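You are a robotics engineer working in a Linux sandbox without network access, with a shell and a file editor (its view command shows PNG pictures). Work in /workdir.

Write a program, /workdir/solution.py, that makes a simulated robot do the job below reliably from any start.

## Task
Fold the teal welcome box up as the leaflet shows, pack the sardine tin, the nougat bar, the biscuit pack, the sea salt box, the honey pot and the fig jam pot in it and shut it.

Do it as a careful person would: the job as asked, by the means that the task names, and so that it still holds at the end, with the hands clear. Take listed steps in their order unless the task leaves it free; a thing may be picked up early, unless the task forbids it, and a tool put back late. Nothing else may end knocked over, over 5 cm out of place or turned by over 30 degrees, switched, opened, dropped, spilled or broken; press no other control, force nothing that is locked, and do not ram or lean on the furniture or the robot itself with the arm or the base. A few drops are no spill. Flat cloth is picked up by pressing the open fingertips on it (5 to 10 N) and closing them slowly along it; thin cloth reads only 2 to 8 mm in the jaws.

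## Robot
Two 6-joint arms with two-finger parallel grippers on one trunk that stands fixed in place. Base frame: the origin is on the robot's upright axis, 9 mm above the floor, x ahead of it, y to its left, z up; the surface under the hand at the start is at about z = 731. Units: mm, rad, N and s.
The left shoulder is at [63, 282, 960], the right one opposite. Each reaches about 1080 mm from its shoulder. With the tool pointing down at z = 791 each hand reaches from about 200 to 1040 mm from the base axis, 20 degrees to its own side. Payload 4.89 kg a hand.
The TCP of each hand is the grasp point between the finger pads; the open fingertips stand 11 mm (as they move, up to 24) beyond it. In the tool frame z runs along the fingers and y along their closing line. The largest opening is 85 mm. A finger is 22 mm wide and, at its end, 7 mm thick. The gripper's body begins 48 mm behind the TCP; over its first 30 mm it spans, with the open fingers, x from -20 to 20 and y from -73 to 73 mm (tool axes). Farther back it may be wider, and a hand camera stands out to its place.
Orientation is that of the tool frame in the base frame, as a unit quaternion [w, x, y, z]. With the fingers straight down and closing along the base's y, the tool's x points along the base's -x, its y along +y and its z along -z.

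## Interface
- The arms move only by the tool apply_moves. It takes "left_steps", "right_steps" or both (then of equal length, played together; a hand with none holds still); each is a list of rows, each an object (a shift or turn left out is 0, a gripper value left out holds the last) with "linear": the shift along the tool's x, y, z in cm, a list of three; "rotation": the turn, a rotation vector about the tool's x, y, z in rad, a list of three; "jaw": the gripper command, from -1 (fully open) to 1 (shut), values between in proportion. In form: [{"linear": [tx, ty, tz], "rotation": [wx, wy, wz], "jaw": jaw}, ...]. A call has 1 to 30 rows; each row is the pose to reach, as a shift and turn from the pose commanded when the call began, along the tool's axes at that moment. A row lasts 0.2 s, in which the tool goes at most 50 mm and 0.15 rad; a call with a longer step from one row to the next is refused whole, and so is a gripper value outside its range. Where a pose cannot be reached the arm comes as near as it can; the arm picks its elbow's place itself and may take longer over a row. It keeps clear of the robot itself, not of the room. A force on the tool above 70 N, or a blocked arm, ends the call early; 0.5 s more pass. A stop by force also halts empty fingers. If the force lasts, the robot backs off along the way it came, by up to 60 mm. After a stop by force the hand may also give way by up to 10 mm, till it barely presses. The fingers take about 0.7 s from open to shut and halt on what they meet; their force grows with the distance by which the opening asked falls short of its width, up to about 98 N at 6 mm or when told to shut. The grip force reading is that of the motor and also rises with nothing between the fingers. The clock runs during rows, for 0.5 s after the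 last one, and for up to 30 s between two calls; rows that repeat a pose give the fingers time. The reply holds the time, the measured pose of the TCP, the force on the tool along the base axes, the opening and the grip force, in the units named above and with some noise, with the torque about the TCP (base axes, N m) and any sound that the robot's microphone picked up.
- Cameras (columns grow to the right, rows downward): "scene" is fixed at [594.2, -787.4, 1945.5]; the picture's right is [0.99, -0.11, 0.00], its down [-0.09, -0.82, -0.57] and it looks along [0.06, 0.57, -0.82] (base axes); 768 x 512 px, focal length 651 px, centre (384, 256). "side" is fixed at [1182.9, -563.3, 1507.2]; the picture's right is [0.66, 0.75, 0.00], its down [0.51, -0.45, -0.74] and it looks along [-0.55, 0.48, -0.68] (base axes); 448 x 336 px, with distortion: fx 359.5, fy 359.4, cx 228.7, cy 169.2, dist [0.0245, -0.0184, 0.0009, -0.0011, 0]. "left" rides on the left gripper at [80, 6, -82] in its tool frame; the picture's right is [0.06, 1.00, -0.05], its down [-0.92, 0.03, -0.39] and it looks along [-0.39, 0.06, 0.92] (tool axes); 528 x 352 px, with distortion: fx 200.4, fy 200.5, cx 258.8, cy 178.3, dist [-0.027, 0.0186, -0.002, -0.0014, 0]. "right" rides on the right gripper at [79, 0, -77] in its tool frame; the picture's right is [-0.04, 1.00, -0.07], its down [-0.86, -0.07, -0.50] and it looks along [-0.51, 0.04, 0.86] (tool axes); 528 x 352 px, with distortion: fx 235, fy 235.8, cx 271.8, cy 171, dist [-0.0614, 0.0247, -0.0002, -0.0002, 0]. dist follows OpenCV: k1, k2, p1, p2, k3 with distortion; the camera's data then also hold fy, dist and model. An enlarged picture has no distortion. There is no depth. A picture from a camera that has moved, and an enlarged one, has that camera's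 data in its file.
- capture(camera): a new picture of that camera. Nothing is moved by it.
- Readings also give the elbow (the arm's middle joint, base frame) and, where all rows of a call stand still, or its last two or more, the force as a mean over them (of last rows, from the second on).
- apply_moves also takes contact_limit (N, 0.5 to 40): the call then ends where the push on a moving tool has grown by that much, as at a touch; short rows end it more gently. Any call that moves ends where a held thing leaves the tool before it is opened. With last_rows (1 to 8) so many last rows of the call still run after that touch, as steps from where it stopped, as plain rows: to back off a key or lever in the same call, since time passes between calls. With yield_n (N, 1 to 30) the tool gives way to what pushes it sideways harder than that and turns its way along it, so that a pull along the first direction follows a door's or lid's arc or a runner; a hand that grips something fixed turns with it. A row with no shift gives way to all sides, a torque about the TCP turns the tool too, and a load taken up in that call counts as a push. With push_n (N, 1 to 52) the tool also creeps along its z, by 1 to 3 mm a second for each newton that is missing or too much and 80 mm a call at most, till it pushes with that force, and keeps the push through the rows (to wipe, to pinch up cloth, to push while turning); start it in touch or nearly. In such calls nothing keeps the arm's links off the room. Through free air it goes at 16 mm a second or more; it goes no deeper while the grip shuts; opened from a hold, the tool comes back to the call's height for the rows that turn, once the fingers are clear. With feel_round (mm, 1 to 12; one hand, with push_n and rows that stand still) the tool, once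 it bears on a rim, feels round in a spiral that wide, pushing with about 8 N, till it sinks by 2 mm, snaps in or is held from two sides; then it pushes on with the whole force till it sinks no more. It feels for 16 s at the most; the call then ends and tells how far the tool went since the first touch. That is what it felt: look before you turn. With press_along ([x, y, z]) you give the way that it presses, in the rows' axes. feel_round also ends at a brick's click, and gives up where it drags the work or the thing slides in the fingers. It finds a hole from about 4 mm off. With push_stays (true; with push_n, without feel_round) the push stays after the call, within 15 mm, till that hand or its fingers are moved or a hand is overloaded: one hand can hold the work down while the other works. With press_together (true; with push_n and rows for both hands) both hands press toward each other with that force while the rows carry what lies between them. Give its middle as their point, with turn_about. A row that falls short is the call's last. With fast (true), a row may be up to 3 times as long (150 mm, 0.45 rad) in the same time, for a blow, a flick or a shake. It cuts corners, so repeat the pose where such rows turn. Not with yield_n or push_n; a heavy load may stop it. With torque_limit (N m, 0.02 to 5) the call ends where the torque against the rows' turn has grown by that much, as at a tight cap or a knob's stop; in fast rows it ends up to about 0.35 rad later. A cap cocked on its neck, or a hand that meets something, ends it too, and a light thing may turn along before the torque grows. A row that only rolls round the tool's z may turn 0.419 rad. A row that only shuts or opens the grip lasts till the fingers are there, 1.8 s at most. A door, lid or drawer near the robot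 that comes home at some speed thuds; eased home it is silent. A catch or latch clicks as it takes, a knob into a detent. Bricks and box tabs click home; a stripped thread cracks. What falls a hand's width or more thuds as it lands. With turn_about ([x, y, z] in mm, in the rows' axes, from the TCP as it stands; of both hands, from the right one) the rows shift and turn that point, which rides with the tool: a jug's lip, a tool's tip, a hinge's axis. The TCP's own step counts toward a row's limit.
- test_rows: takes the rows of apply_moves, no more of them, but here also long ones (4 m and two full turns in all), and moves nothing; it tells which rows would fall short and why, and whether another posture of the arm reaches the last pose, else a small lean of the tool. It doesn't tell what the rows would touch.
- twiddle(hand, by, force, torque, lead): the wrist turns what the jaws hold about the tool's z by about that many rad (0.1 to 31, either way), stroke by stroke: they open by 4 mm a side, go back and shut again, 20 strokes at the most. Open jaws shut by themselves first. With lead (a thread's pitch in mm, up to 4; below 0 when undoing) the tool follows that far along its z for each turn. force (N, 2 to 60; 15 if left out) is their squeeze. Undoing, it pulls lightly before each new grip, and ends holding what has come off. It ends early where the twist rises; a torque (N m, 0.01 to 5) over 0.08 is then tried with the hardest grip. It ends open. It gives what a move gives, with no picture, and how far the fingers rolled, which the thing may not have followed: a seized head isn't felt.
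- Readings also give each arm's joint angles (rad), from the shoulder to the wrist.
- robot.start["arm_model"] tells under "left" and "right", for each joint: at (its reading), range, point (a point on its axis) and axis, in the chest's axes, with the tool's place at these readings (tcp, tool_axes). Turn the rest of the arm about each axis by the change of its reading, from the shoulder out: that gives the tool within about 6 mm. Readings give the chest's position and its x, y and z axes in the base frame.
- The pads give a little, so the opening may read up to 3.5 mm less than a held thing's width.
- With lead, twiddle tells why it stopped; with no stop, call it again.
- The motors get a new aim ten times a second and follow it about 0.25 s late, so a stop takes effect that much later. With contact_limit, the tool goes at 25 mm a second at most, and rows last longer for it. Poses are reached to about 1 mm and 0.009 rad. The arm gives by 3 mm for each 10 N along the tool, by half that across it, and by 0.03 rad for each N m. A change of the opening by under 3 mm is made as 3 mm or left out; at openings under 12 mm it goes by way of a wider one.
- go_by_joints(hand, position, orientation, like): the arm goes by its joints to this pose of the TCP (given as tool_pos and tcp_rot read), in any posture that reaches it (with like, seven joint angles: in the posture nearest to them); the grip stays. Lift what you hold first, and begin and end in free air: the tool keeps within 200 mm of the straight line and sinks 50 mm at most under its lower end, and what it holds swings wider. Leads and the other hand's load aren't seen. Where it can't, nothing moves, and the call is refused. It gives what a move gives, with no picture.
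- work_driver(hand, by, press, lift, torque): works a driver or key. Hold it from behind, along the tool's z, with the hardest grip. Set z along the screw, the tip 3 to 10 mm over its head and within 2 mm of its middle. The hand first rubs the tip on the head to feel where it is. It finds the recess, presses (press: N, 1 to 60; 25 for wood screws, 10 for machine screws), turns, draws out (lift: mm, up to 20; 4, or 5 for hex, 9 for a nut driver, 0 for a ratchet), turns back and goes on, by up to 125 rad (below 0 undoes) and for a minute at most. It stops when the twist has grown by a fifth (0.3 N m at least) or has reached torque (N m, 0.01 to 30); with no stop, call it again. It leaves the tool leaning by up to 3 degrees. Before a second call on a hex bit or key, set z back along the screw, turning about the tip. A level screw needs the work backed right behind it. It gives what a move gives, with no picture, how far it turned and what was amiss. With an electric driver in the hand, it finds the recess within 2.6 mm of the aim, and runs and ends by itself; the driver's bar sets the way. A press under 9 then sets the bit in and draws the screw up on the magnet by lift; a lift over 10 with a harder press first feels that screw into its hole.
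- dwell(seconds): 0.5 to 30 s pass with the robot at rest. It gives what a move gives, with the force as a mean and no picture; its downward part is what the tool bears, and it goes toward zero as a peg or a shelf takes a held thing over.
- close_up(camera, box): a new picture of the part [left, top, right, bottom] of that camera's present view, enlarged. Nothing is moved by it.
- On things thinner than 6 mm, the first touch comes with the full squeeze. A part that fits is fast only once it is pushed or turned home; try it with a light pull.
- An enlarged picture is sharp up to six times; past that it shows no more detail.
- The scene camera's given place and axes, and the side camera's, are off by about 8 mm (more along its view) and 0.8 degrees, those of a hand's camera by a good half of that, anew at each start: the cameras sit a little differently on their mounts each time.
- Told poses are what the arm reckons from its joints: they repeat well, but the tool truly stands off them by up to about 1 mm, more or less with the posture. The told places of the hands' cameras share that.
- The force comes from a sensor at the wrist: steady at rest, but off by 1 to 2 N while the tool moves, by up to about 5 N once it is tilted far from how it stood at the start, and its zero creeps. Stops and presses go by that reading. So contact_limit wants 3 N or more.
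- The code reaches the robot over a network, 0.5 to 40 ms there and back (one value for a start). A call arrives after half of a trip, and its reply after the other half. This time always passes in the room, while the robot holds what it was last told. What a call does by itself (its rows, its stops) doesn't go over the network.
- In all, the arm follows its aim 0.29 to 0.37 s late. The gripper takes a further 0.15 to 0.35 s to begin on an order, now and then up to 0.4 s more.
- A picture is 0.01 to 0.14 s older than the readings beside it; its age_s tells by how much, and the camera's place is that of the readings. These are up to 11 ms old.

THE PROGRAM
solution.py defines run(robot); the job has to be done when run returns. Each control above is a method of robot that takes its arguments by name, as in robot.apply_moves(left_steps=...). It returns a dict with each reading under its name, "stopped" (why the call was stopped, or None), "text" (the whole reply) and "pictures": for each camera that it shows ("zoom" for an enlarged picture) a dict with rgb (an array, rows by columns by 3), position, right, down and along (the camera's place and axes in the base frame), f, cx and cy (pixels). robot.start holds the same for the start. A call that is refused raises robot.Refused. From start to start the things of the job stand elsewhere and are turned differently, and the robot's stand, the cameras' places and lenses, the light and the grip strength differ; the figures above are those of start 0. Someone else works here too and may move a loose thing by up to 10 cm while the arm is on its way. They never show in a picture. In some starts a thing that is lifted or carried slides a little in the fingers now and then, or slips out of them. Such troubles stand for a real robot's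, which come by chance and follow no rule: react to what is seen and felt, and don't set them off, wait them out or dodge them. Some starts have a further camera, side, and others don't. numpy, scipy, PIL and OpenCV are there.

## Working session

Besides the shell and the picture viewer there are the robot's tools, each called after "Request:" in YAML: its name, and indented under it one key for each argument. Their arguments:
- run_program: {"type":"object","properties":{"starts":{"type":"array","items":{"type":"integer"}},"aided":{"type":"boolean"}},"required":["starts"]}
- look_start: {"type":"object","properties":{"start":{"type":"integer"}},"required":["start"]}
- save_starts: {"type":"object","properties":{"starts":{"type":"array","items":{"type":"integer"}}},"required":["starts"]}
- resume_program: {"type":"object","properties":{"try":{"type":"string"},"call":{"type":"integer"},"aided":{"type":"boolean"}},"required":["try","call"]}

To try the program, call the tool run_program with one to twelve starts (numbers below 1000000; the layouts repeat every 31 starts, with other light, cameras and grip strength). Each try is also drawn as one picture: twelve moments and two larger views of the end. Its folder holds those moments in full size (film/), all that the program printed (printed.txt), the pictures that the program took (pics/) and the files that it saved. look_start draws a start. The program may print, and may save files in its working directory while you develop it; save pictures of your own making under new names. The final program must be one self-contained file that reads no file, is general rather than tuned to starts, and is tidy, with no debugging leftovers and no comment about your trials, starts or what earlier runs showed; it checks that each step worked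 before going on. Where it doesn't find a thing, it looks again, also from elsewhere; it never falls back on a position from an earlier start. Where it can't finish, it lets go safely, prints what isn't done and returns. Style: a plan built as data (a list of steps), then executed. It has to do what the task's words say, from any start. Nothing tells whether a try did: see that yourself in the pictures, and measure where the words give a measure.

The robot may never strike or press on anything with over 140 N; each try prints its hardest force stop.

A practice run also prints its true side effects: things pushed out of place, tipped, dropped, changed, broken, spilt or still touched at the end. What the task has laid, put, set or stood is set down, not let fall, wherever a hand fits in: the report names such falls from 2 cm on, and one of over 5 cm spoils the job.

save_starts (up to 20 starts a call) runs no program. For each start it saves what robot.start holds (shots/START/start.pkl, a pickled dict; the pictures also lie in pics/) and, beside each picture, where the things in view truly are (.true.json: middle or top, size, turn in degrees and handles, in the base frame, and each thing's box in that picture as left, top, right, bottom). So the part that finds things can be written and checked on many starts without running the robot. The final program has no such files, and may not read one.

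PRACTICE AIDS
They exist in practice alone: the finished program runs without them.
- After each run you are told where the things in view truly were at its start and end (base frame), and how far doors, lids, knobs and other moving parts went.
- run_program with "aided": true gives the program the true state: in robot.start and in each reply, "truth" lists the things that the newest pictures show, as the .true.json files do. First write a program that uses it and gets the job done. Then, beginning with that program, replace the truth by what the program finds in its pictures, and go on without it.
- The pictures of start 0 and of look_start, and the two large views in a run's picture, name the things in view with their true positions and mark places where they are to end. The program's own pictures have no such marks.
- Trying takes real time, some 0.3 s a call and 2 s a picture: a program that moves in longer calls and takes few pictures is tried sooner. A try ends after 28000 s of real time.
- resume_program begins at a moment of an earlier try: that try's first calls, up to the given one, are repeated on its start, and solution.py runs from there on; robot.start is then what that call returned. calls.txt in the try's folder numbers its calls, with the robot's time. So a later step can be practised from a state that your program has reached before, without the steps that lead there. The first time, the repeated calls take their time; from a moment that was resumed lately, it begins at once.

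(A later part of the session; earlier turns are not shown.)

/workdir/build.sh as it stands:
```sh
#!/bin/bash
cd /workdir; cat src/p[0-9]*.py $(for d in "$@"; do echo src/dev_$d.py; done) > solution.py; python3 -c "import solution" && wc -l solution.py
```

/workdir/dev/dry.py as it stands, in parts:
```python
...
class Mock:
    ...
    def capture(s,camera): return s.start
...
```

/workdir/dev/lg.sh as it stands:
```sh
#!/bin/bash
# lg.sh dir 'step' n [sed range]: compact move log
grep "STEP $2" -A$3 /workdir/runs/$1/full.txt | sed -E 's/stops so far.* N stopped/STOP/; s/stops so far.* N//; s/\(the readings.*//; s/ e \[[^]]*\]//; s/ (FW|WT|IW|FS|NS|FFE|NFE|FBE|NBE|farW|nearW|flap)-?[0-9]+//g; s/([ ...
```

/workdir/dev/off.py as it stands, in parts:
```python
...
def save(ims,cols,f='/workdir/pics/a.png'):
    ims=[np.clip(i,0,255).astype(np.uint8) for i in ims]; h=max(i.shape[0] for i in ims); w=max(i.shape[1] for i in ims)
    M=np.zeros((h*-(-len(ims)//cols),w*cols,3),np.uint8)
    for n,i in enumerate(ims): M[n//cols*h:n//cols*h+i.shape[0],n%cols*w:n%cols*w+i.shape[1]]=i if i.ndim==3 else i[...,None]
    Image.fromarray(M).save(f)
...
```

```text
truly, parts that move: teal welcome box right lid wing turns from 90 (shut) to 0 (open) degrees: 0 at the start, 0 to 130.9 on the way, 89.4 at the end; teal welcome box lid turns from 90 (shut) to 0 (open) degrees: 0 at the start, -0.3 to 92.4 on the way, 92.4 at the end; teal welcome box right back ear turns from 90 (shut) to 0 (open) degrees: 0 at the start, -68.5 to 116.3 on the way, 84.1 at the end; teal welcome box lid flap turns from 90 (shut) to 0 (open) degrees: 0 at the start, -1.6 to 117.4 on the way, 87.2 at the end; teal welcome box back wall turns from 90 (shut) to 0 (open) degrees: -0 at the start, -0 to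 90.5 on the way, 87.4 at the end; teal welcome box left lid wing turns from 90 (shut) to 0 (open) degrees: 0 at the start, 0 to 132.8 on the way, 89.5 at the end; teal welcome box right front ear turns from 90 (shut) to 0 (open) degrees: -0 at the start, -68.6 to 110.9 on the way, 89.6 at the end; teal welcome box left back ear turns from 90 (shut) to 0 (open) degrees: 0 at the start, -56.2 to 117.8 on the way, 88.8 at the end
The box is folded, packed and shut.

start 107: the program ran to its end; ended at 815 s after 414 calls; force stops 0; side effects: none; picture: runs/077_start107/film.png
truly, at the start (base frame, mm): teal welcome box middle [749.0, 105.0, 749.0], turned -176.0 degrees; sardine tin middle [617.0, 453.0, 759.0], turned 1.0 degrees; teal welcome box inside top [749.0, 103.0, 751.0], turned -176.0 degrees; nougat bar middle [774.0, -381.0, 758.0], turned 84.0 degrees; biscuit pack middle [697.0, -303.0, 763.0], turned -132.0 degrees; sea salt box middle [637.0, 350.0, 763.0], turned 73.0 degrees; honey pot middle [715.0, 443.0, 767.0], turned -165.0 degrees; fig jam pot middle [987.0, -278.0, 767.0], turned 8.0 degrees; teal welcome box right front ear middle [620.0, 207.0, 749.0], turned to -0.0 degrees (shut 90.0, open 0.0); teal welcome box inner wall middle [736.0, 271.0, 749.0], turned to -0.0 degrees (shut 90.0, open 0.0); teal welcome box right lid wing middle [656.0, -124.0, 749.0], turned to 0.0 degrees (shut 90.0, open 0.0); teal welcome box wall top middle [738.0, 244.0, 749.0], turned to -0.0 degrees (shut 90.0, open 0.0); teal welcome box front wall middle [741.0, 216.0, 749.0], turned to -0.0 degrees (shut 90.0, open 0.0); teal welcome box right back ear middle [637.0, -15.0, 749.0], turned to 0.0 degrees (shut 90.0, open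 0.0); tennis ball middle [848.0, 456.0, 785.0], turned 2.0 degrees; teal welcome box right side middle [628.0, 95.0, 749.0], turned to 0.0 degrees (shut 90.0, open 0.0)
truly, at the end (base frame, mm): teal welcome box middle [751.0, 100.0, 749.0], turned -175.0 degrees; sardine tin middle [791.0, 135.0, 762.0], turned 4.0 degrees; teal welcome box inside top [751.0, 98.0, 751.0], turned -175.0 degrees; nougat bar middle [780.0, 41.0, 761.0], turned 4.0 degrees; biscuit pack middle [697.0, 130.0, 766.0], turned -175.0 degrees; sea salt box middle [700.0, 58.0, 766.0], turned 96.0 degrees; honey pot middle [808.0, 88.0, 770.0], turned 106.0 degrees; fig jam pot middle [749.0, 80.0, 770.0], turned 58.0 degrees; teal welcome box wall top middle [745.0, 183.0, 799.0], turned to 80.6 degrees (shut 90.0, open 0.0); teal welcome box right front ear middle [677.0, 178.0, 774.0], turned to 89.6 degrees (shut 90.0, open 0.0); tennis ball middle [848.0, 456.0, 785.0], turned 2.0 degrees; teal welcome box front wall middle [744.0, 187.0, 774.0], turned to 89.5 degrees (shut 90.0, open 0.0); teal welcome box lid flap middle [745.0, 176.0, 778.0], turned to 89.0 degrees (shut 90.0, open 0.0); teal welcome box inner wall middle [745.0, 179.0, 775.0], turned to 98.5 degrees (shut 90.0, open 0.0); grey lost property dish middle [848.0, 456.0, 761.0], turned 2.0 degrees
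truly, parts that move: teal welcome box right front ear turns from 90 (shut) to 0 (open) degrees: -0 at the start, -69.4 to 113.7 on the way, 89.6 at the end; teal welcome box inner wall turns from 90 (shut) to 0 (open) degrees: -0 at the start, -0 to 109.3 on the way, 98.5 at the end; teal welcome box right lid wing turns from 90 (shut) to 0 (open) degrees: 0 at the start, 0 to 130.9 on the way, 89.8 at the end; teal welcome box wall top turns from 90 (shut) to 0 (open) degrees: -0 at the start, -0 to 97.8 on the way, 80.6 at the end; teal welcome box front wall turns from 90 (shut) to 0 (open) degrees: -0 at the start, -0 to 90.7 on the way, 89.5 at the end; teal welcome box right back ear turns from 90 (shut) to 0 (open) degrees: 0 at the start, -69.4 to 116.3 on the way, 88.7 at the end; teal welcome box right side turns from 90 (shut) to 0 (open) degrees: 0 at the start, 0 to 158.7 on the way, 89.2 at the end; teal welcome box lid flap turns from 90 (shut) to 0 (open) degrees: 0 at the start, -2 to 115.7 on the way, 89 at the end
The box is folded, packed and shut.

start 108: the program ran to its end; ended at 917 s after 487 calls; force stops 0; side effects: none; picture: runs/077_start108/film.png
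truly, at the start (base frame, mm): teal welcome box middle [795.0, 68.0, 748.0], turned -174.0 degrees; sardine tin middle [704.0, 375.0, 757.0], turned 153.0 degrees; teal welcome box inside top [795.0, 66.0, 749.0], turned -174.0 degrees; nougat bar middle [676.0, 459.0, 757.0], turned 39.0 degrees; biscuit pack middle [864.0, -306.0, 761.0], turned 139.0 degrees; sea salt box middle [671.0, -268.0, 762.0], turned 60.0 degrees; honey pot middle [654.0, 295.0, 765.0], turned -164.0 degrees; fig jam pot middle [712.0, -417.0, 765.0], turned -1.0 degrees; teal welcome box right front ear middle [663.0, 167.0, 748.0], turned to -0.0 degrees (shut 90.0, open 0.0); teal welcome box inner wall middle [777.0, 233.0, 748.0], turned to -0.0 degrees (shut 90.0, open 0.0); teal welcome box wall top middle [780.0, 206.0, 748.0], turned to -0.0 degrees (shut 90.0, open 0.0); teal welcome box right lid wing middle [708.0, -163.0, 748.0], turned to 0.0 degrees (shut 90.0, open 0.0); teal welcome box front wall middle [783.0, 178.0, 748.0], turned to -0.0 degrees (shut 90.0, open 0.0); teal welcome box right side middle [675.0, 55.0, 748.0], turned to 0.0 degrees (shut 90.0, open 0.0); teal welcome box lid flap middle [829.0, -249.0, 748.0], turned to 0.0 degrees (shut 90.0, open 0.0); teal welcome box right back ear middle [687.0, -55.0, 748.0], turned to 0.0 degrees (shut 90.0, open 0.0)
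truly, at the end (base frame, mm): teal welcome box middle [764.0, 65.0, 748.0], turned -174.0 degrees; sardine tin middle [806.0, 106.0, 760.0], turned -174.0 degrees; teal welcome box inside top [765.0, 64.0, 749.0], turned -174.0 degrees; nougat bar middle [795.0, 9.0, 760.0], turned 6.0 degrees; biscuit pack middle [712.0, 92.0, 764.0], turned -174.0 degrees; sea salt box middle [714.0, 22.0, 765.0], turned 7.0 degrees; honey pot middle [820.0, 56.0, 768.0], turned 125.0 degrees; fig jam pot middle [763.0, 48.0, 768.0], turned 69.0 degrees; teal welcome box wall top middle [755.0, 148.0, 797.0], turned to 82.3 degrees (shut 90.0, open 0.0); teal welcome box right front ear middle [688.0, 141.0, 772.0], turned to 89.6 degrees (shut 90.0, open 0.0)
truly, parts that move: teal welcome box right front ear turns from 90 (shut) to 0 (open) degrees: -0 at the start, -65.7 to 112.9 on the way, 89.6 at the end; teal welcome box inner wall turns from 90 (shut) to 0 (open) degrees: -0 at the start, -0 to 108.5 on the way, 96.8 at the end; teal welcome box wall top turns from 90 (shut) to 0 (open) degrees: -0 at the start, -0 to 98.6 on the way, 82.3 at the end; teal welcome box right lid wing turns from 90 (shut) to 0 (open) degrees: 0 at the start, 0 to 129.1 on the way, 88.1 at the end; teal welcome box front wall turns from 90 (shut) to 0 (open) degrees: -0 at the start, -0 to 90.7 on the way, 89.5 at the end; teal welcome box right side turns from 90 (shut) to 0 (open) degrees: 0 at the start, 0 to 157.8 on the way, 89.6 at the end; teal welcome box lid flap turns from 90 (shut) to 0 (open) degrees: 0 at the start, -1.7 to 117.1 on the way, 86.9 at the end; teal welcome box right back ear turns from 90 (shut) to 0 (open) degrees: 0 at the start, -65.7 to 117.5 on the way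, 88.7 at the end
The box is folded, packed and shut.

start 109: the program ran to its end; ended at 510 s after 242 calls; force stops 1, the hardest at 70 N; side effects: none; picture: runs/077_start109/film.png
truly, at the start (base frame, mm): teal welcome box middle [736.0, -135.0, 736.0], turned 176.0 degrees; sardine tin middle [601.0, -516.0, 746.0], turned -57.0 degrees; teal welcome box inside top [736.0, -136.0, 738.0], turned 176.0 degrees; nougat bar middle [803.0, 115.0, 747.0], turned -80.0 degrees; biscuit pack middle [680.0, 99.0, 750.0], turned -136.0 degrees; sea salt box middle [625.0, -715.0, 751.0], turned 103.0 degrees; honey pot middle [674.0, 240.0, 752.0], turned -146.0 degrees; fig jam pot middle [797.0, -654.0, 752.0], turned -18.0 degrees; teal welcome box right front ear middle [624.0, -14.0, 736.0], turned to -0.0 degrees (shut 90.0, open 0.0); teal welcome box lid flap middle [713.0, -453.0, 736.0], turned to 0.0 degrees (shut 90.0, open 0.0); teal welcome box right lid wing middle [609.0, -346.0, 736.0], turned to 0.0 degrees (shut 90.0, open 0.0); teal welcome box lid middle [720.0, -351.0, 736.0], turned to 0.0 degrees (shut 90.0, open 0.0); teal welcome box inner wall middle [749.0, 31.0, 736.0], turned to -0.0 degrees (shut 90.0, open 0.0); teal welcome box wall top middle [747.0, 4.0, 736.0], turned to -0.0 degrees (shut 90.0, open 0.0); teal welcome box front wall middle [745.0, -24.0, 736.0], turned to -0.0 degrees (shut 90.0, open 0.0); teal welcome box right side middle [616.0, -126.0, 736.0], turned to 0.0 degrees (shut 90.0, open 0.0)
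truly, at the end (base frame, mm): teal welcome box middle [710.0, -149.0, 736.0], turned -180.0 degrees; sardine tin middle [601.0, -516.0, 746.0], turned -57.0 degrees; teal welcome box inside top [710.0, -150.0, 738.0], turned -180.0 degrees; nougat bar middle [803.0, 115.0, 747.0], turned -80.0 degrees; biscuit pack middle [665.0, 128.0, 750.0], turned -161.0 degrees; sea salt box middle [625.0, -715.0, 751.0], turned 103.0 degrees; honey pot middle [674.0, 240.0, 752.0], turned -146.0 degrees; fig jam pot middle [797.0, -654.0, 752.0], turned -18.0 degrees; teal welcome box lid flap middle [712.0, -407.0, 883.0], turned to 44.4 degrees (shut 90.0, open 0.0); teal welcome box right lid wing middle [619.0, -333.0, 828.0], turned to 88.2 degrees (shut 90.0, open 0.0); teal welcome box lid middle [712.0, -342.0, 812.0], turned to 9.7 degrees (shut 90.0, open 0.0); teal welcome box left lid wing middle [804.0, -331.0, 828.0], turned to 89.2 degrees (shut 90.0, open 0.0); teal welcome box right back ear middle [641.0, -235.0, 761.0], turned to 84.0 degrees (shut 90.0, open 0.0); teal welcome box back wall middle [711.0, -257.0, 748.0], turned to 29.3 degrees (shut 90.0, open 0.0); teal welcome box left back ear middle [780.0, -234.0, 761.0], turned to 84.5 degrees (shut 90.0, open 0.0); teal welcome box right side middle [613.0, -150.0, 761.0], turned to 89.6 degrees (shut 90.0, open 0.0)
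truly, parts that move: teal welcome box right front ear turns from 90 (shut) to 0 (open) degrees: -0 at the start, -69 to 112.7 on the way, 89.6 at the end; teal welcome box lid flap turns from 90 (shut) to 0 (open) degrees: 0 at the start, -1.1 to 84.1 on the way, 44.4 at the end; teal welcome box right lid wing turns from 90 (shut) to 0 (open) degrees: 0 at the start, 0 to 132.6 on the way, 88.2 at the end; teal welcome box lid turns from 90 (shut) to 0 (open) degrees: 0 at the start, -2.2 to 31.8 on the way, 9.7 at the end; teal welcome box inner wall turns from 90 (shut) to 0 (open) degrees: -0 at the start, -0 to 109.2 on the way, 98.3 at the end; teal welcome box wall top turns from 90 (shut) to 0 (open) degrees: -0 at the start, -0 to 98.8 on the way, 80.8 at the end; teal welcome box front wall turns from 90 (shut) to 0 (open) degrees: -0 at the start, -0 to 90.8 on the way, 89.5 at the end; teal welcome box right side turns from 90 (shut) to 0 (open) degrees: 0 at the start, 0 to 158.1 on the way, 89.6 at the end
Stopped: stopped in row 20 (left hand): the force on the tool passed its limit at 70 N (the readings are from after the stop); the commanded pose is now the measured one. Not done: fold the flap; pack the sardine tin; pack the nougat bar; pack the biscuit pack; pack the sea salt box; pack the honey pot; pack the fig jam pot; shut the lid; leave the box clear of the table's edge.

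start 110: the program ran to its end; ended at 850 s after 441 calls; force stops 0; side effects: none; picture: runs/077_start110/film.png
truly, at the start (base frame, mm): teal welcome box middle [778.0, 126.0, 744.0], turned -176.0 degrees; sardine tin middle [900.0, 379.0, 754.0], turned -19.0 degrees; teal welcome box inside top [778.0, 125.0, 745.0], turned -176.0 degrees; nougat bar middle [718.0, -267.0, 752.0], turned 80.0 degrees; biscuit pack middle [827.0, -394.0, 757.0], turned -50.0 degrees; sea salt box middle [851.0, -319.0, 759.0], turned -31.0 degrees; honey pot middle [679.0, 403.0, 761.0], turned -87.0 degrees; fig jam pot middle [810.0, 518.0, 761.0], turned -12.0 degrees; teal welcome box inner wall middle [765.0, 292.0, 744.0], turned to -0.0 degrees (shut 90.0, open 0.0); teal welcome box right front ear middle [649.0, 229.0, 744.0], turned to -0.0 degrees (shut 90.0, open 0.0); teal welcome box wall top middle [767.0, 265.0, 744.0], turned to -0.0 degrees (shut 90.0, open 0.0); teal welcome box right lid wing middle [684.0, -102.0, 744.0], turned to 0.0 degrees (shut 90.0, open 0.0); teal welcome box front wall middle [769.0, 237.0, 744.0], turned to -0.0 degrees (shut 90.0, open 0.0); teal welcome box right back ear middle [666.0, 7.0, 744.0], turned to 0.0 degrees (shut 90.0, open 0.0); teal welcome box right side middle [657.0, 117.0, 744.0], turned to 0.0 degrees (shut 90.0, open 0.0); teal welcome box lid flap middle [803.0, -192.0, 744.0], turned to 0.0 degrees (shut 90.0, open 0.0)
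truly, at the end (base frame, mm): teal welcome box middle [778.0, 128.0, 744.0], turned -176.0 degrees; sardine tin middle [816.0, 162.0, 757.0], turned 4.0 degrees; teal welcome box inside top [778.0, 126.0, 745.0], turned -176.0 degrees; nougat bar middle [806.0, 68.0, 755.0], turned 4.0 degrees; biscuit pack middle [727.0, 156.0, 760.0], turned 4.0 degrees; sea salt box middle [725.0, 86.0, 762.0], turned 4.0 degrees; honey pot middle [834.0, 112.0, 764.0], turned -170.0 degrees; fig jam pot middle [774.0, 109.0, 764.0], turned -38.0 degrees; teal welcome box right front ear middle [704.0, 206.0, 769.0], turned to 89.6 degrees (shut 90.0, open 0.0); teal welcome box wall top middle [771.0, 211.0, 793.0], turned to 80.7 degrees (shut 90.0, open 0.0); teal welcome box front wall middle [771.0, 215.0, 768.0], turned to 89.5 degrees (shut 90.0, open 0.0); teal welcome box lid flap middle [772.0, 203.0, 774.0], turned to 87.5 degrees (shut 90.0, open 0.0); teal welcome box inner wall middle [772.0, 208.0, 770.0], turned to 98.3 degrees (shut 90.0, open 0.0)
truly, parts that move: teal welcome box inner wall turns from 90 (shut) to 0 (open) degrees: -0 at the start, -0 to 108.9 on the way, 98.3 at the end; teal welcome box right front ear turns from 90 (shut) to 0 (open) degrees: -0 at the start, -54.2 to 112.5 on the way, 89.6 at the end; teal welcome box wall top turns from 90 (shut) to 0 (open) degrees: -0 at the start, -0 to 98.6 on the way, 80.7 at the end; teal welcome box right lid wing turns from 90 (shut) to 0 (open) degrees: 0 at the start, 0 to 131.5 on the way, 89.3 at the end; teal welcome box front wall turns from 90 (shut) to 0 (open) degrees: -0 at the start, -0 to 90.7 on the way, 89.5 at the end; teal welcome box right back ear turns from 90 (shut) to 0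 (open) degrees: 0 at the start, -54.2 to 115.4 on the way, 84.4 at the end; teal welcome box right side turns from 90 (shut) to 0 (open) degrees: 0 at the start, 0 to 154.5 on the way, 89.2 at the end; teal welcome box lid flap turns from 90 (shut) to 0 (open) degrees: 0 at the start, -2.8 to 116.5 on the way, 87.5 at the end
The box is folded, packed and shut.

start 111: the program ran to its end; ended at 820 s after 431 calls; force stops 0; side effects: none; picture: runs/077_start111/film.png
truly, at the start (base frame, mm): teal welcome box middle [778.0, 162.0, 739.0], turned 160.0 degrees; sardine tin middle [844.0, -202.0, 749.0], turned -152.0 degrees; teal welcome box inside top [777.0, 161.0, 740.0], turned 160.0 degrees; nougat bar middle [730.0, -438.0, 747.0], turned -45.0 degrees; biscuit pack middle [868.0, 479.0, 752.0], turned 99.0 degrees; sea salt box middle [721.0, -284.0, 754.0], turned 38.0 degrees; honey pot middle [676.0, 384.0, 755.0], turned -97.0 degrees; fig jam pot middle [692.0, 474.0, 755.0], turned -155.0 degrees; teal welcome box right front ear middle [702.0, 309.0, 739.0], turned to -0.0 degrees (shut 90.0, open 0.0); teal welcome box right side middle [664.0, 203.0, 739.0], turned to 0.0 degrees (shut 90.0, open 0.0); teal welcome box lid flap middle [670.0, -138.0, 739.0], turned to 0.0 degrees (shut 90.0, open 0.0); teal welcome box right back ear middle [627.0, 99.0, 739.0], turned to 0.0 degrees (shut 90.0, open 0.0); teal welcome box front wall middle [815.0, 267.0, 739.0], turned to -0.0 degrees (shut 90.0, open 0.0); teal welcome box wall top middle [825.0, 293.0, 739.0], turned to -0.0 degrees (shut 90.0, open 0.0); teal welcome box inner wall middle [834.0, 319.0, 739.0], turned to -0.0 degrees (shut 90.0, open 0.0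); teal welcome box lid middle [705.0, -42.0, 739.0], turned to 0.0 degrees (shut 90.0, open 0.0)
truly, at the end (base frame, mm): teal welcome box middle [752.0, 142.0, 739.0], turned 160.0 degrees; sardine tin middle [806.0, 157.0, 752.0], turned 160.0 degrees; teal welcome box inside top [752.0, 140.0, 740.0], turned 160.0 degrees; nougat bar middle [755.0, 75.0, 750.0], turned -20.0 degrees; biscuit pack middle [715.0, 192.0, 755.0], turned 160.0 degrees; sea salt box middle [688.0, 125.0, 757.0], turned -20.0 degrees; honey pot middle [798.0, 106.0, 758.0], turned 150.0 degrees; fig jam pot middle [742.0, 126.0, 758.0], turned -117.0 degrees; teal welcome box right front ear middle [717.0, 243.0, 764.0], turned to 89.6 degrees (shut 90.0, open 0.0); teal welcome box wall top middle [780.0, 220.0, 788.0], turned to 80.7 degrees (shut 90.0, open 0.0); teal welcome box right lid wing middle [664.0, 169.0, 768.0], turned to 88.2 degrees (shut 90.0, open 0.0); teal welcome box right side middle [661.0, 174.0, 763.0], turned to 89.3 degrees (shut 90.0, open 0.0); teal welcome box front wall middle [782.0, 224.0, 763.0], turned to 89.5 degrees (shut 90.0, open 0.0); teal welcome box lid flap middle [778.0, 213.0, 767.0], turned to 86.8 degrees (shut 90.0, open 0.0); teal welcome box inner wall middle [779.0, 217.0, 765.0], turned to 98.4 degrees (shut 90.0, open 0.0); teal welcome box lid middle [750.0, 135.0, 787.0], turned to 92.9 degrees (shut 90.0, open 0.0)
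truly, parts that move: teal welcome box right front ear turns from 90 (shut) to 0 (open) degrees: -0 at the start, -69.8 to 110.6 on the way, 89.6 at the end; teal welcome box right side turns from 90 (shut) to 0 (open) degrees: 0 at the start, 0 to 158.6 on the way, 89.3 at the end; teal welcome box lid flap turns from 90 (shut) to 0 (open) degrees: 0 at the start, -1.4 to 117 on the way, 86.8 at the end; teal welcome box right back ear turns from 90 (shut) to 0 (open) degrees: 0 at the start, -69.7 to 115.3 on the way, 84.1 at the end; teal welcome box front wall turns from 90 (shut) to 0 (open) degrees: -0 at the start, -0 to 90.7 on the way, 89.5 at the end; teal welcome box wall top turns from 90 (shut) to 0 (open) degrees: -0 at the start, -0 to 97.9 on the way, 80.7 at the end; teal welcome box inner wall turns from 90 (shut) to 0 (open) degrees: -0 at the start, -0 to 107.8 on the way, 98.4 at the end; teal welcome box lid turns from 90 (shut) to 0 (open) degrees: 0 at the start, -0.3 to 92.9 on the way, 92.9 at the end
The box is folded, packed and shut.
```

```bash
cd /workdir && ls runs/077_start102/pics | tail -12; tail -12 runs/077_start102/calls.txt | cut -c1-200; tail -22 runs/077_start109/calls.txt | cut -c1-200
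```

```text
198_right.json
198_right.png
220_left.json
220_left.png
228_left.json
228_left.png
230_right.json
230_right.png
231_scene.json
231_scene.png
232_left.json
232_left.png
186 390.9 s apply_moves
187 397.5 s apply_moves
188 404.4 s apply_moves
189 406.2 s apply_moves
190 406.2 s capture
191 410.7 s apply_moves
192 410.7 s capture
193 411.0 s capture
194 411.1 s capture
195 416.9 s apply_moves
196 419.1 s apply_moves
197 424.0 s apply_moves
221 458.0 s apply_moves
222 459.3 s apply_moves
223 462.9 s apply_moves
224 469.6 s apply_moves
225 475.7 s apply_moves
226 477.5 s apply_moves
227 477.5 s capture
228 482.2 s apply_moves
229 482.2 s capture
230 484.2 s apply_moves
231 485.9 s apply_moves
232 487.5 s apply_moves
233 489.2 s apply_moves
234 490.9 s apply_moves
235 490.9 s capture
236 492.8 s apply_moves
237 494.9 s apply_moves
238 499.2 s apply_moves
239 500.9 s apply_moves
240 503.6 s apply_moves
241 505.9 s apply_moves
242 510.4 s apply_moves
```

View /workdir/runs/077_start109/film.png

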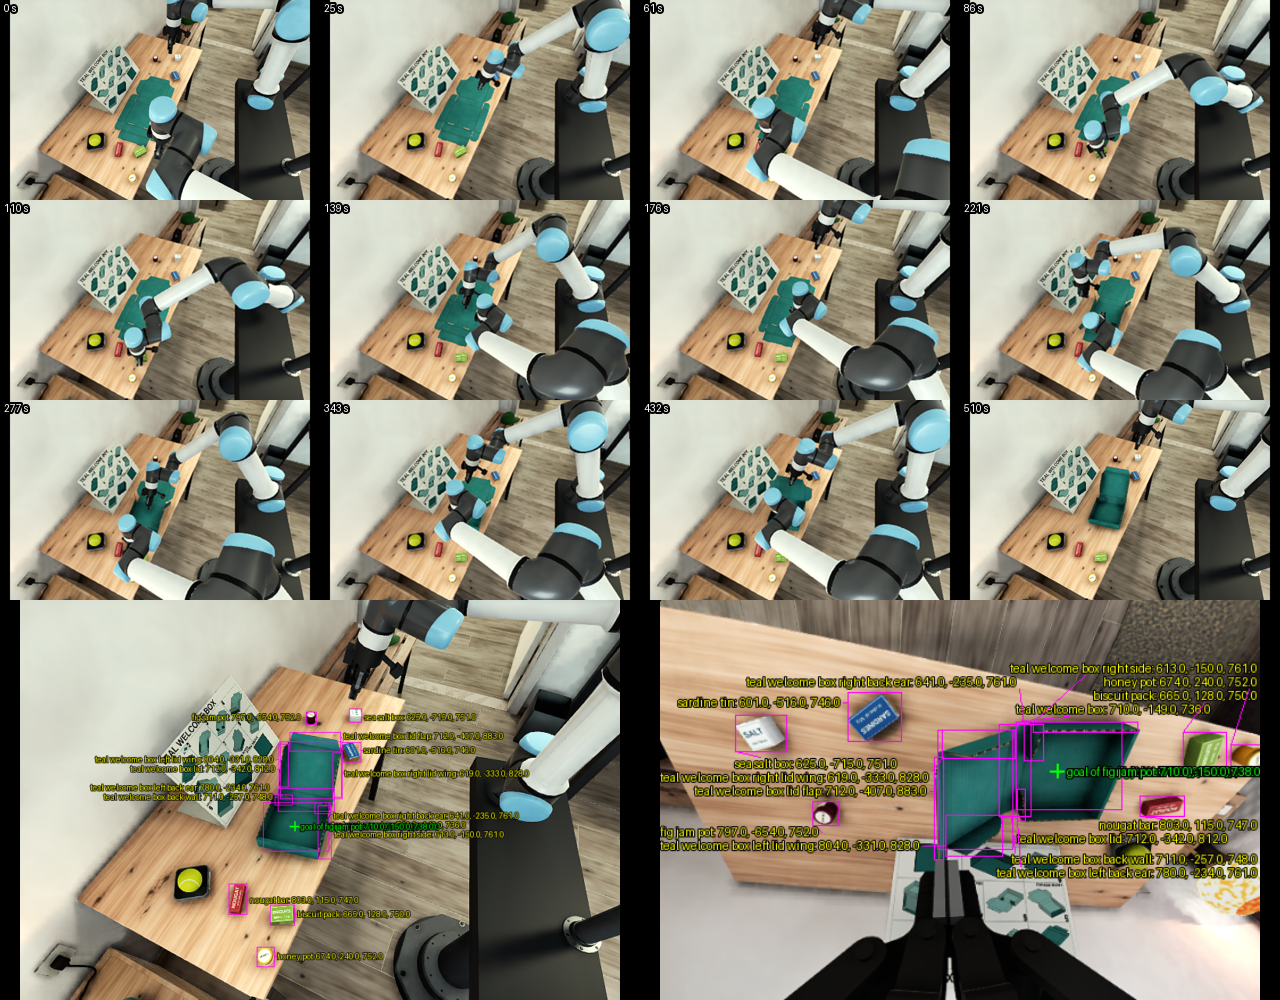

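```bash
cd /workdir && cp solution.py solution_077.py && ./build.sh log b; python3 - <<'E'
from PIL import Image
ims=[Image.open(f'/workdir/runs/077_start102/pics/{n}.png').resize((528,352)) for n in ('230_right','231_scene','232_left')]
M=Image.new('RGB',(528*3,352))
for i,m in enumerate(ims): M.paste(m,(528*i,0))
M.save('/workdir/pics/a.png')
E
for d in 068_start* ; do :; done; for d in runs/*_start16 runs/*_start47 runs/*_start78; do grep -q 'STEP fold_flap' $d/full.txt 2>/dev/null && echo $d; done; dev/lg.sh 073_start58 fold_flap 20
```

```text
2035 solution.py
runs/057_start16
runs/066_start16
STEP fold_flap after call 233
 c234 l [0 -51 70] F [0 0 0] w0.0/33 lid24
 c236 l [-0 -39 17] F [-0 -0 1] w0.0/33 lid24
 c237 l [-0 -39 5] F [1 3 11] w0.0/33 lid24
 c238 l [-0 -39 5] F [6 1 20] w0.0/32 lid24
 c239 l [-0 -39 5] F [-0 -0 20] w0.0/33 lid24
 c241 r [3 103 187] F [1 0 0] w11.9/0 lid22
 c242 r [3 106 220] F [0 0 0] w3.2/37
 c243 r [3 280 72] F [5 3 2] w3.2/37 lid18
 c244 r [3 267 120] F [0 -1 0] w2.9/37 lid13
 c245 r [3 268 121] F [1 -0 0] w50.4/0 lid11
 c246 r [3 265 176] F [1 -0 -0] w50.4/0
 c247 r [19 249 230] F [0 -0 0] w85.3/0
 c250 l [1 -38 95] F [0 0 -0] w0.0/33
c233 fold_flap BW=1/? lid=29/? flap=56/59 | e-2,-1,1
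STEP pack sardine tin after call 251
 c252 r [18 293 349] F [0 -0 0] w0.0/32
 c253 l [-26 -272 179] F [0 -0 0] w85.0/0
 c255 l [-13 -271 64] F [1 -0 -0] w70.9/0
 c257 l [-13 -272 29] F [0 -0 0] w70.9/0
 c258 l [-13 -272 8] F [0 -0 0] w70.9/0
```

View /workdir/pics/a.png

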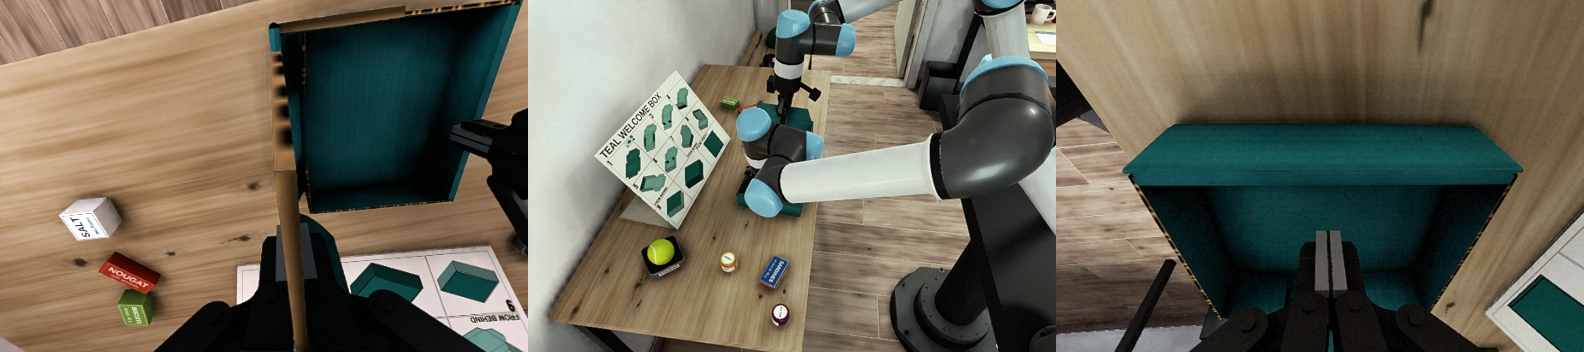

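Request:
run_program:
  starts: [102,109]
  aided: true

```text
start 102: the program ran to its end; ended at 888 s after 498 calls; force stops 0; side effects: none; picture: runs/078_start102/film.png
truly, at the start (base frame, mm): teal welcome box middle [772.0, 17.0, 740.0], turned 175.0 degrees; sardine tin middle [690.0, 272.0, 749.0], turned 71.0 degrees; teal welcome box inside top [772.0, 15.0, 741.0], turned 175.0 degrees; nougat bar middle [921.0, -416.0, 749.0], turned 34.0 degrees; biscuit pack middle [1007.0, -448.0, 753.0], turned -17.0 degrees; sea salt box middle [799.0, -402.0, 756.0], turned 175.0 degrees; honey pot middle [813.0, 265.0, 758.0], turned 157.0 degrees; fig jam pot middle [655.0, 383.0, 758.0], turned 93.0 degrees; teal welcome box right lid wing middle [641.0, -193.0, 740.0], turned to 0.0 degrees (shut 90.0, open 0.0); teal welcome box lid flap middle [743.0, -301.0, 740.0], turned to 0.0 degrees (shut 90.0, open 0.0); teal welcome box right front ear middle [661.0, 140.0, 740.0], turned to -0.0 degrees (shut 90.0, open 0.0); teal welcome box lid middle [752.0, -199.0, 740.0], turned to 0.0 degrees (shut 90.0, open 0.0); teal welcome box right side middle [651.0, 28.0, 740.0], turned to 0.0 degrees (shut 90.0, open 0.0); teal welcome box right back ear middle [641.0, -82.0, 740.0], turned to 0.0 degrees (shut 90.0, open 0.0); teal welcome box inner wall middle [787.0, 183.0, 740.0], turned to -0.0 degrees (shut 90.0, open 0.0); teal welcome box wall top middle [784.0, 156.0, 740.0], turned to -0.0 degrees (shut 90.0, open 0.0)
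truly, at the end (base frame, mm): teal welcome box middle [739.0, -13.0, 740.0], turned 174.0 degrees; sardine tin middle [782.0, 15.0, 752.0], turned -6.0 degrees; nougat bar middle [757.0, -77.0, 752.0], turned -6.0 degrees; biscuit pack middle [692.0, 24.0, 756.0], turned -6.0 degrees; sea salt box middle [679.0, -45.0, 759.0], turned 174.0 degrees; honey pot middle [792.0, -36.0, 761.0], turned 93.0 degrees; fig jam pot middle [733.0, -29.0, 761.0], turned 56.0 degrees
truly, parts that move: teal welcome box right lid wing turns from 90 (shut) to 0 (open) degrees: 0 at the start, 0 to 130.6 on the way, 88.4 at the end; teal welcome box lid flap turns from 90 (shut) to 0 (open) degrees: 0 at the start, -1.8 to 116.3 on the way, 87 at the end; teal welcome box right front ear turns from 90 (shut) to 0 (open) degrees: -0 at the start, -73.7 to 111.8 on the way, 89.6 at the end; teal welcome box lid turns from 90 (shut) to 0 (open) degrees: 0 at the start, 0 to 92.7 on the way, 92.7 at the end; teal welcome box right side turns from 90 (shut) to 0 (open) degrees: 0 at the start, 0 to 159.8 on the way, 89.2 at the end; teal welcome box right back ear turns from 90 (shut) to 0 (open) degrees: 0 at the start, -73.7 to 115 on the way, 83.7 at the end; teal welcome box inner wall turns from 90 (shut) to 0 (open) degrees: -0 at the start, -0 to 109.9 on the way, 98.3 at the end; teal welcome box wall top turns from 90 (shut) to 0 (open) degrees: -0 at the start, -0 to 98.9 on the way, 80.7 at the end
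Trying again: it slipped out of the fingers.
The box is folded, packed and shut.

start 109: the program ran to its end; ended at 919 s after 502 calls; force stops 0; side effects: none; picture: runs/078_start109/film.png
truly, at the start (base frame, mm): teal welcome box middle [736.0, -135.0, 736.0], turned 176.0 degrees; sardine tin middle [601.0, -516.0, 746.0], turned -57.0 degrees; teal welcome box inside top [736.0, -136.0, 738.0], turned 176.0 degrees; nougat bar middle [803.0, 115.0, 747.0], turned -80.0 degrees; biscuit pack middle [680.0, 99.0, 750.0], turned -136.0 degrees; sea salt box middle [625.0, -715.0, 751.0], turned 103.0 degrees; honey pot middle [674.0, 240.0, 752.0], turned -146.0 degrees; fig jam pot middle [797.0, -654.0, 752.0], turned -18.0 degrees; teal welcome box right front ear middle [624.0, -14.0, 736.0], turned to -0.0 degrees (shut 90.0, open 0.0); teal welcome box lid flap middle [713.0, -453.0, 736.0], turned to 0.0 degrees (shut 90.0, open 0.0); teal welcome box right lid wing middle [609.0, -346.0, 736.0], turned to 0.0 degrees (shut 90.0, open 0.0); teal welcome box lid middle [720.0, -351.0, 736.0], turned to 0.0 degrees (shut 90.0, open 0.0); teal welcome box inner wall middle [749.0, 31.0, 736.0], turned to -0.0 degrees (shut 90.0, open 0.0); teal welcome box wall top middle [747.0, 4.0, 736.0], turned to -0.0 degrees (shut 90.0, open 0.0); teal welcome box front wall middle [745.0, -24.0, 736.0], turned to -0.0 degrees (shut 90.0, open 0.0); teal welcome box right side middle [616.0, -126.0, 736.0], turned to 0.0 degrees (shut 90.0, open 0.0)
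truly, at the end (base frame, mm): teal welcome box middle [712.0, -140.0, 736.0], turned 180.0 degrees; sardine tin middle [756.0, -108.0, 749.0], turned 0.0 degrees; teal welcome box inside top [712.0, -142.0, 738.0], turned 180.0 degrees; nougat bar middle [737.0, -202.0, 750.0], turned -180.0 degrees; biscuit pack middle [660.0, -105.0, 753.0], turned -180.0 degrees; sea salt box middle [657.0, -178.0, 754.0], turned 90.0 degrees; honey pot middle [768.0, -159.0, 755.0], turned -105.0 degrees; fig jam pot middle [709.0, -159.0, 755.0], turned 9.0 degrees; teal welcome box right back ear middle [643.0, -223.0, 761.0], turned to 89.6 degrees (shut 90.0, open 0.0); teal welcome box back wall middle [712.0, -228.0, 761.0], turned to 87.4 degrees (shut 90.0, open 0.0); teal welcome box lid middle [712.0, -147.0, 785.0], turned to 92.6 degrees (shut 90.0, open 0.0); teal welcome box right lid wing middle [620.0, -144.0, 766.0], turned to 88.2 degrees (shut 90.0, open 0.0); teal welcome box left back ear middle [782.0, -223.0, 761.0], turned to 89.6 degrees (shut 90.0, open 0.0); teal welcome box right side middle [616.0, -140.0, 761.0], turned to 89.2 degrees (shut 90.0, open 0.0)
truly, parts that move: teal welcome box right front ear turns from 90 (shut) to 0 (open) degrees: -0 at the start, -70.8 to 113.5 on the way, 89.6 at the end; teal welcome box lid flap turns from 90 (shut) to 0 (open) degrees: 0 at the start, -1.1 to 115.8 on the way, 87.1 at the end; teal welcome box right lid wing turns from 90 (shut) to 0 (open) degrees: 0 at the start, 0 to 133.1 on the way, 88.2 at the end; teal welcome box lid turns from 90 (shut) to 0 (open) degrees: 0 at the start, -1.4 to 92.6 on the way, 92.6 at the end; teal welcome box inner wall turns from 90 (shut) to 0 (open) degrees: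 -0 at the start, -0 to 109.2 on the way, 98.2 at the end; teal welcome box wall top turns from 90 (shut) to 0 (open) degrees: -0 at the start, -0 to 98.9 on the way, 80.9 at the end; teal welcome box front wall turns from 90 (shut) to 0 (open) degrees: -0 at the start, -0 to 90.8 on the way, 89.5 at the end; teal welcome box right side turns from 90 (shut) to 0 (open) degrees: 0 at the start, 0 to 158.8 on the way, 89.2 at the end
The box is folded, packed and shut.
```

```bash
cd /workdir && for s in 102 109; do dev/lg.sh 078_start$s fold_flap 16; done; grep -h -A12 'STEP fold_flap' runs/078_start109/full.txt | cut -c1-220
```

```text
STEP fold_flap after call 204
 c205 l [-0 -49 70] F [0 0 0] w0.0/37 lid24
 c209 l [-0 -40 16] F [0 0 0] w0.0/37 lid24
 c210 l [0 -39 5] F [3 1 12] w0.0/38 lid23
 c211 l [0 -39 5] F [5 1 20] w0.0/38 lid23
 c212 l [0 -39 5] F [-0 1 18] w0.0/38 lid23
 c214 r [6 107 186] F [0 0 -1] w12.0/0 lid20
 c215 r [6 111 220] F [-0 0 -0] w3.1/42
 c216 r [5 281 73] F [-1 8 3] w3.1/43 lid14
 c217 r [6 267 120] F [-0 -2 -1] w3.1/42 lid11
 c218 r [6 268 120] F [0 0 -1] w50.1/0 lid10
 c219 r [6 266 177] F [1 0 -1] w50.1/0
 c220 r [19 250 230] F [1 -0 -1] w84.8/0
 c223 l [4 -42 95] F [0 0 0] w0.0/37
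c204 fold_flap BW=4/? lid=29/? flap=58/58 | e-4,-2,0
STEP pack sardine tin after call 224
 c225 r [109 396 349] F [1 0 -1] w0.0/39
STEP fold_flap after call 245
 c246 l [0 -49 70] F [-0 -0 0] w0.0/77 lid25
 c248 l [0 -40 17] F [-0 -0 0] w0.0/77 lid25
 c249 l [-0 -39 5] F [-0 0 9] w0.0/87 lid24
 c250 l [-1 -39 5] F [3 -2 20] w0.0/87 lid24
 c251 l [-0 -39 5] F [-2 1 16] w0.0/86 lid23
 c252 l [-1 -38 5] F [-0 0 18] w0.0/86 lid23
 c254 r [0 105 190] F [-0 0 -0] w11.8/0 lid23
 c255 r [1 108 220] F [1 0 1] w3.0/90
 c256 r [2 280 73] F [-2 7 1] w3.0/90 lid15
 c257 r [1 268 121] F [-0 -0 -1] w3.0/91 lid13
 c258 r [0 268 121] F [0 -0 -0] w50.0/0 lid10
 c259 r [1 266 176] F [-0 -0 -1] w50.0/0
 c260 r [19 250 230] F [0 -0 -0] w84.7/0
 c263 l [0 -43 94] F [-0 -0 -0] w0.0/76
c245 fold_flap BW=25/? lid=5/? flap=56/58 | e-1,-1,0
STEP pack sardine tin after call 264
STEP fold_flap  after call 245
  c246 t484 l [  0.3 -49.5  70. ] e [ 0.3  0.5 -0. ] F [-0.1 -0.6  0.2] w0.0/77 FW90 WT81 IW98 lid25 FFE90 NFE90 nearW88
  c248 t486 l [  0.  -40.3  17. ] e [ 0.  -0.4  0.3] F [-0.8 -0.8  0.4] w0.0/77 FW90 WT81 IW98 lid25 FS89 FFE90 NFE90
  c249 t487 l [ -0.7 -39.6   5.6] e [-0.7  0.3  6. ] F [-0.5  0.6  9.2] w0.0/87 FW90 WT81 IW98 lid24 FS89 FFE90 NFE90
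  c250 t489 l [ -1.  -39.    5.4] e [-0.4  0.7 -0.3] F [ 3.3 -2.2 20.3] w0.0/87 FW90 WT81 IW98 lid24 FS89 FFE90 NFE90
  c251 t491 l [ -0.8 -39.2   5.4] e [-1.   0.1  0. ] F [-2.2  1.9 16.4] w0.0/86 FW90 WT81 IW98 lid23 FS89 FFE90 NFE90
  c252 t492 l [ -1.1 -38.7   5.3] e [ 0.2 -0.3 -0.1] F [-0.6  0.5 18.8] w0.0/86 FW90 WT81 IW98 lid23 FS89 FFE90 NFE90
  c254 t495 r [  0.9 105.1 190. ] e [-0.3  0.4  0.5] F [-0.9  0.2 -0.9] w11.8/0 FW90 WT81 IW98 lid23 FS89 FFE90 NFE90
  c255 t497 r [  1.3 108.  220.8] e [0.  0.4 0.7] F [1.  0.3 1. ] w3.0/90 FW90 WT81 IW98 FS89 FFE90 NS89 NFE90
  c256 t502 r [  2.  280.3  73.4] e [0.8 2.2 0.7] F [-2.9  7.5  1.5] w3.0/90 FW90 WT81 IW98 lid15 flap116 FFE90 NFE90 nearW88
  c257 t504 r [  1.3 268.3 121.4] e [ 0.1 -0.2  0.5] F [-0.5 -0.7 -1. ] w3.0/91 FW90 WT81 IW98 lid13 flap59 FS89 FFE90 NFE90
  c258 t506 r [  0.7 268.6 121.7] e [-0.6  0.1  0.7] F [ 0.3 -0.3 -0.5] w50.0/0 FW90 WT81 IW98 lid10 flap58 FS89 FFE90 NFE90
  c259 t507 r [  1.3 266.1 176.9] e [ 0.   0.5 -0. ] F [-0.3 -0.4 -1.4] w50.0/0 FW90 WT81 IW98 flap58 FS89 FFE90 NS89 NFE90
```

```bash
cd /workdir && cat > dev/probe.py <<'E'
import numpy as np
def run(robot):
    s=robot.start
    for k in s:
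        if k.startswith(('left','right')) and 'joint' not in k and 'elbow' not in k: print(k,np.round(s[k],2))
    print(s['text'][:200].splitlines()[0])
    for c in ('scene','left','right'):
        r=robot.capture(camera=c)
        for t in r.get('truth') or []:
            if t['name'] in ('teal welcome box','teal welcome box lid flap','teal welcome box lid','teal welcome box back wall') and c=='right': print(t['name'],t['centre'],t.get('yaw'),t.get('tilt'),t.get('now'))
E
cp dev/probe.py solution.py
```

```text
(no output)
```

Request:
resume_program:
  try: "077_start109"
  call: 237
  aided: true

```text
start 109: the program ran to its end; ended at 495 s after 3 calls; force stops 0; side effects: welcome box is still touched; welcome box flap is still touched; picture: runs/079_start109/film.png
truly, at the start (base frame, mm): teal welcome box middle [736.0, -135.0, 736.0], turned 176.0 degrees; sardine tin middle [601.0, -516.0, 746.0], turned -57.0 degrees; teal welcome box inside top [736.0, -136.0, 738.0], turned 176.0 degrees; nougat bar middle [803.0, 115.0, 747.0], turned -80.0 degrees; biscuit pack middle [680.0, 99.0, 750.0], turned -136.0 degrees; sea salt box middle [625.0, -715.0, 751.0], turned 103.0 degrees; honey pot middle [674.0, 240.0, 752.0], turned -146.0 degrees; fig jam pot middle [797.0, -654.0, 752.0], turned -18.0 degrees; teal welcome box right front ear middle [624.0, -14.0, 736.0], turned to -0.0 degrees (shut 90.0, open 0.0); teal welcome box lid flap middle [713.0, -453.0, 736.0], turned to 0.0 degrees (shut 90.0, open 0.0); teal welcome box right lid wing middle [609.0, -346.0, 736.0], turned to 0.0 degrees (shut 90.0, open 0.0); teal welcome box lid middle [720.0, -351.0, 736.0], turned to 0.0 degrees (shut 90.0, open 0.0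); teal welcome box inner wall middle [749.0, 31.0, 736.0], turned to -0.0 degrees (shut 90.0, open 0.0); teal welcome box wall top middle [747.0, 4.0, 736.0], turned to -0.0 degrees (shut 90.0, open 0.0); teal welcome box front wall middle [745.0, -24.0, 736.0], turned to -0.0 degrees (shut 90.0, open 0.0); teal welcome box right side middle [616.0, -126.0, 736.0], turned to 0.0 degrees (shut 90.0, open 0.0)
truly, at the end (base frame, mm): teal welcome box middle [711.0, -143.0, 736.0], turned -180.0 degrees; sardine tin middle [601.0, -516.0, 746.0], turned -57.0 degrees; teal welcome box inside top [711.0, -144.0, 738.0], turned -180.0 degrees; nougat bar middle [803.0, 115.0, 747.0], turned -80.0 degrees; biscuit pack middle [665.0, 128.0, 750.0], turned -161.0 degrees; sea salt box middle [625.0, -715.0, 751.0], turned 103.0 degrees; honey pot middle [674.0, 240.0, 752.0], turned -146.0 degrees; fig jam pot middle [797.0, -654.0, 752.0], turned -18.0 degrees; teal welcome box lid flap middle [712.0, -249.0, 965.0], turned to 0.4 degrees (shut 90.0, open 0.0); teal welcome box inner wall middle [711.0, -63.0, 762.0], turned to 98.3 degrees (shut 90.0, open 0.0); teal welcome box front wall middle [711.0, -56.0, 761.0], turned to 89.5 degrees (shut 90.0, open 0.0); teal welcome box wall top middle [711.0, -59.0, 786.0], turned to 80.8 degrees (shut 90.0, open 0.0); teal welcome box left front ear middle [778.0, -59.0, 761.0], turned to 89.6 degrees (shut 90.0, open 0.0); teal welcome box right front ear middle [643.0, -60.0, 761.0], turned to 89.6 degrees (shut 90.0, open 0.0); teal welcome box left side middle [808.0, -142.0, 761.0], turned to 89.8 degrees (shut 90.0, open 0.0); teal welcome box right side middle [615.0, -143.0, 761.0], turned to 89.6 degrees (shut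 90.0, open 0.0)
truly, parts that move: teal welcome box right front ear turns from 90 (shut) to 0 (open) degrees: -0 at the start, -69 to 112.7 on the way, 89.6 at the end; teal welcome box lid flap turns from 90 (shut) to 0 (open) degrees: 0 at the start, -1.1 to 2.6 on the way, 0.4 at the end; teal welcome box right lid wing turns from 90 (shut) to 0 (open) degrees: 0 at the start, 0 to 132.6 on the way, 88.4 at the end; teal welcome box lid turns from 90 (shut) to 0 (open) degrees: 0 at the start, -2.2 to 31.8 on the way, 22.5 at the end; teal welcome box inner wall turns from 90 (shut) to 0 (open) degrees: -0 at the start, -0 to 109.2 on the way, 98.3 at the end; teal welcome box wall top turns from 90 (shut) to 0 (open) degrees: -0 at the start, -0 to 98.8 on the way, 80.8 at the end; teal welcome box front wall turns from 90 (shut) to 0 (open) degrees: -0 at the start, -0 to 90.8 on the way, 89.5 at the end; teal welcome box right side turns from 90 (shut) to 0 (open) degrees: 0 at the start, 0 to 158.1 on the way, 89.6 at the end
left_tool_pos [713.  -93.3 762.6]
left_tcp_rot [ 0.09  0.7   0.7  -0.09]
left_wrist_force [-1.6 -0.8 22.8]
left_mean force [ 0.24 -0.31 20.13]
left_still pressing with 20
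left_torque [-0.02 -0.06  0.1 ]
left_width 0.0
left_grasp_force 86.8
right_tool_pos [ 704.6 -249.3  977.2]
right_tcp_rot [ 0.16 -0.    0.99  0.  ]
right_wrist_force [-1.6  0.1 -1. ]
right_mean force [ 0.09  0.11 -0.28]
right_torque [-0.03 -1.43 -0.23]
right_width 3.0
right_grasp_force 90.8
t: 494.9
teal welcome box [711.0, -143.0, 736.0] -180.0 0 None
teal welcome box lid flap [712.0, -249.0, 965.0] None None 0.4
```

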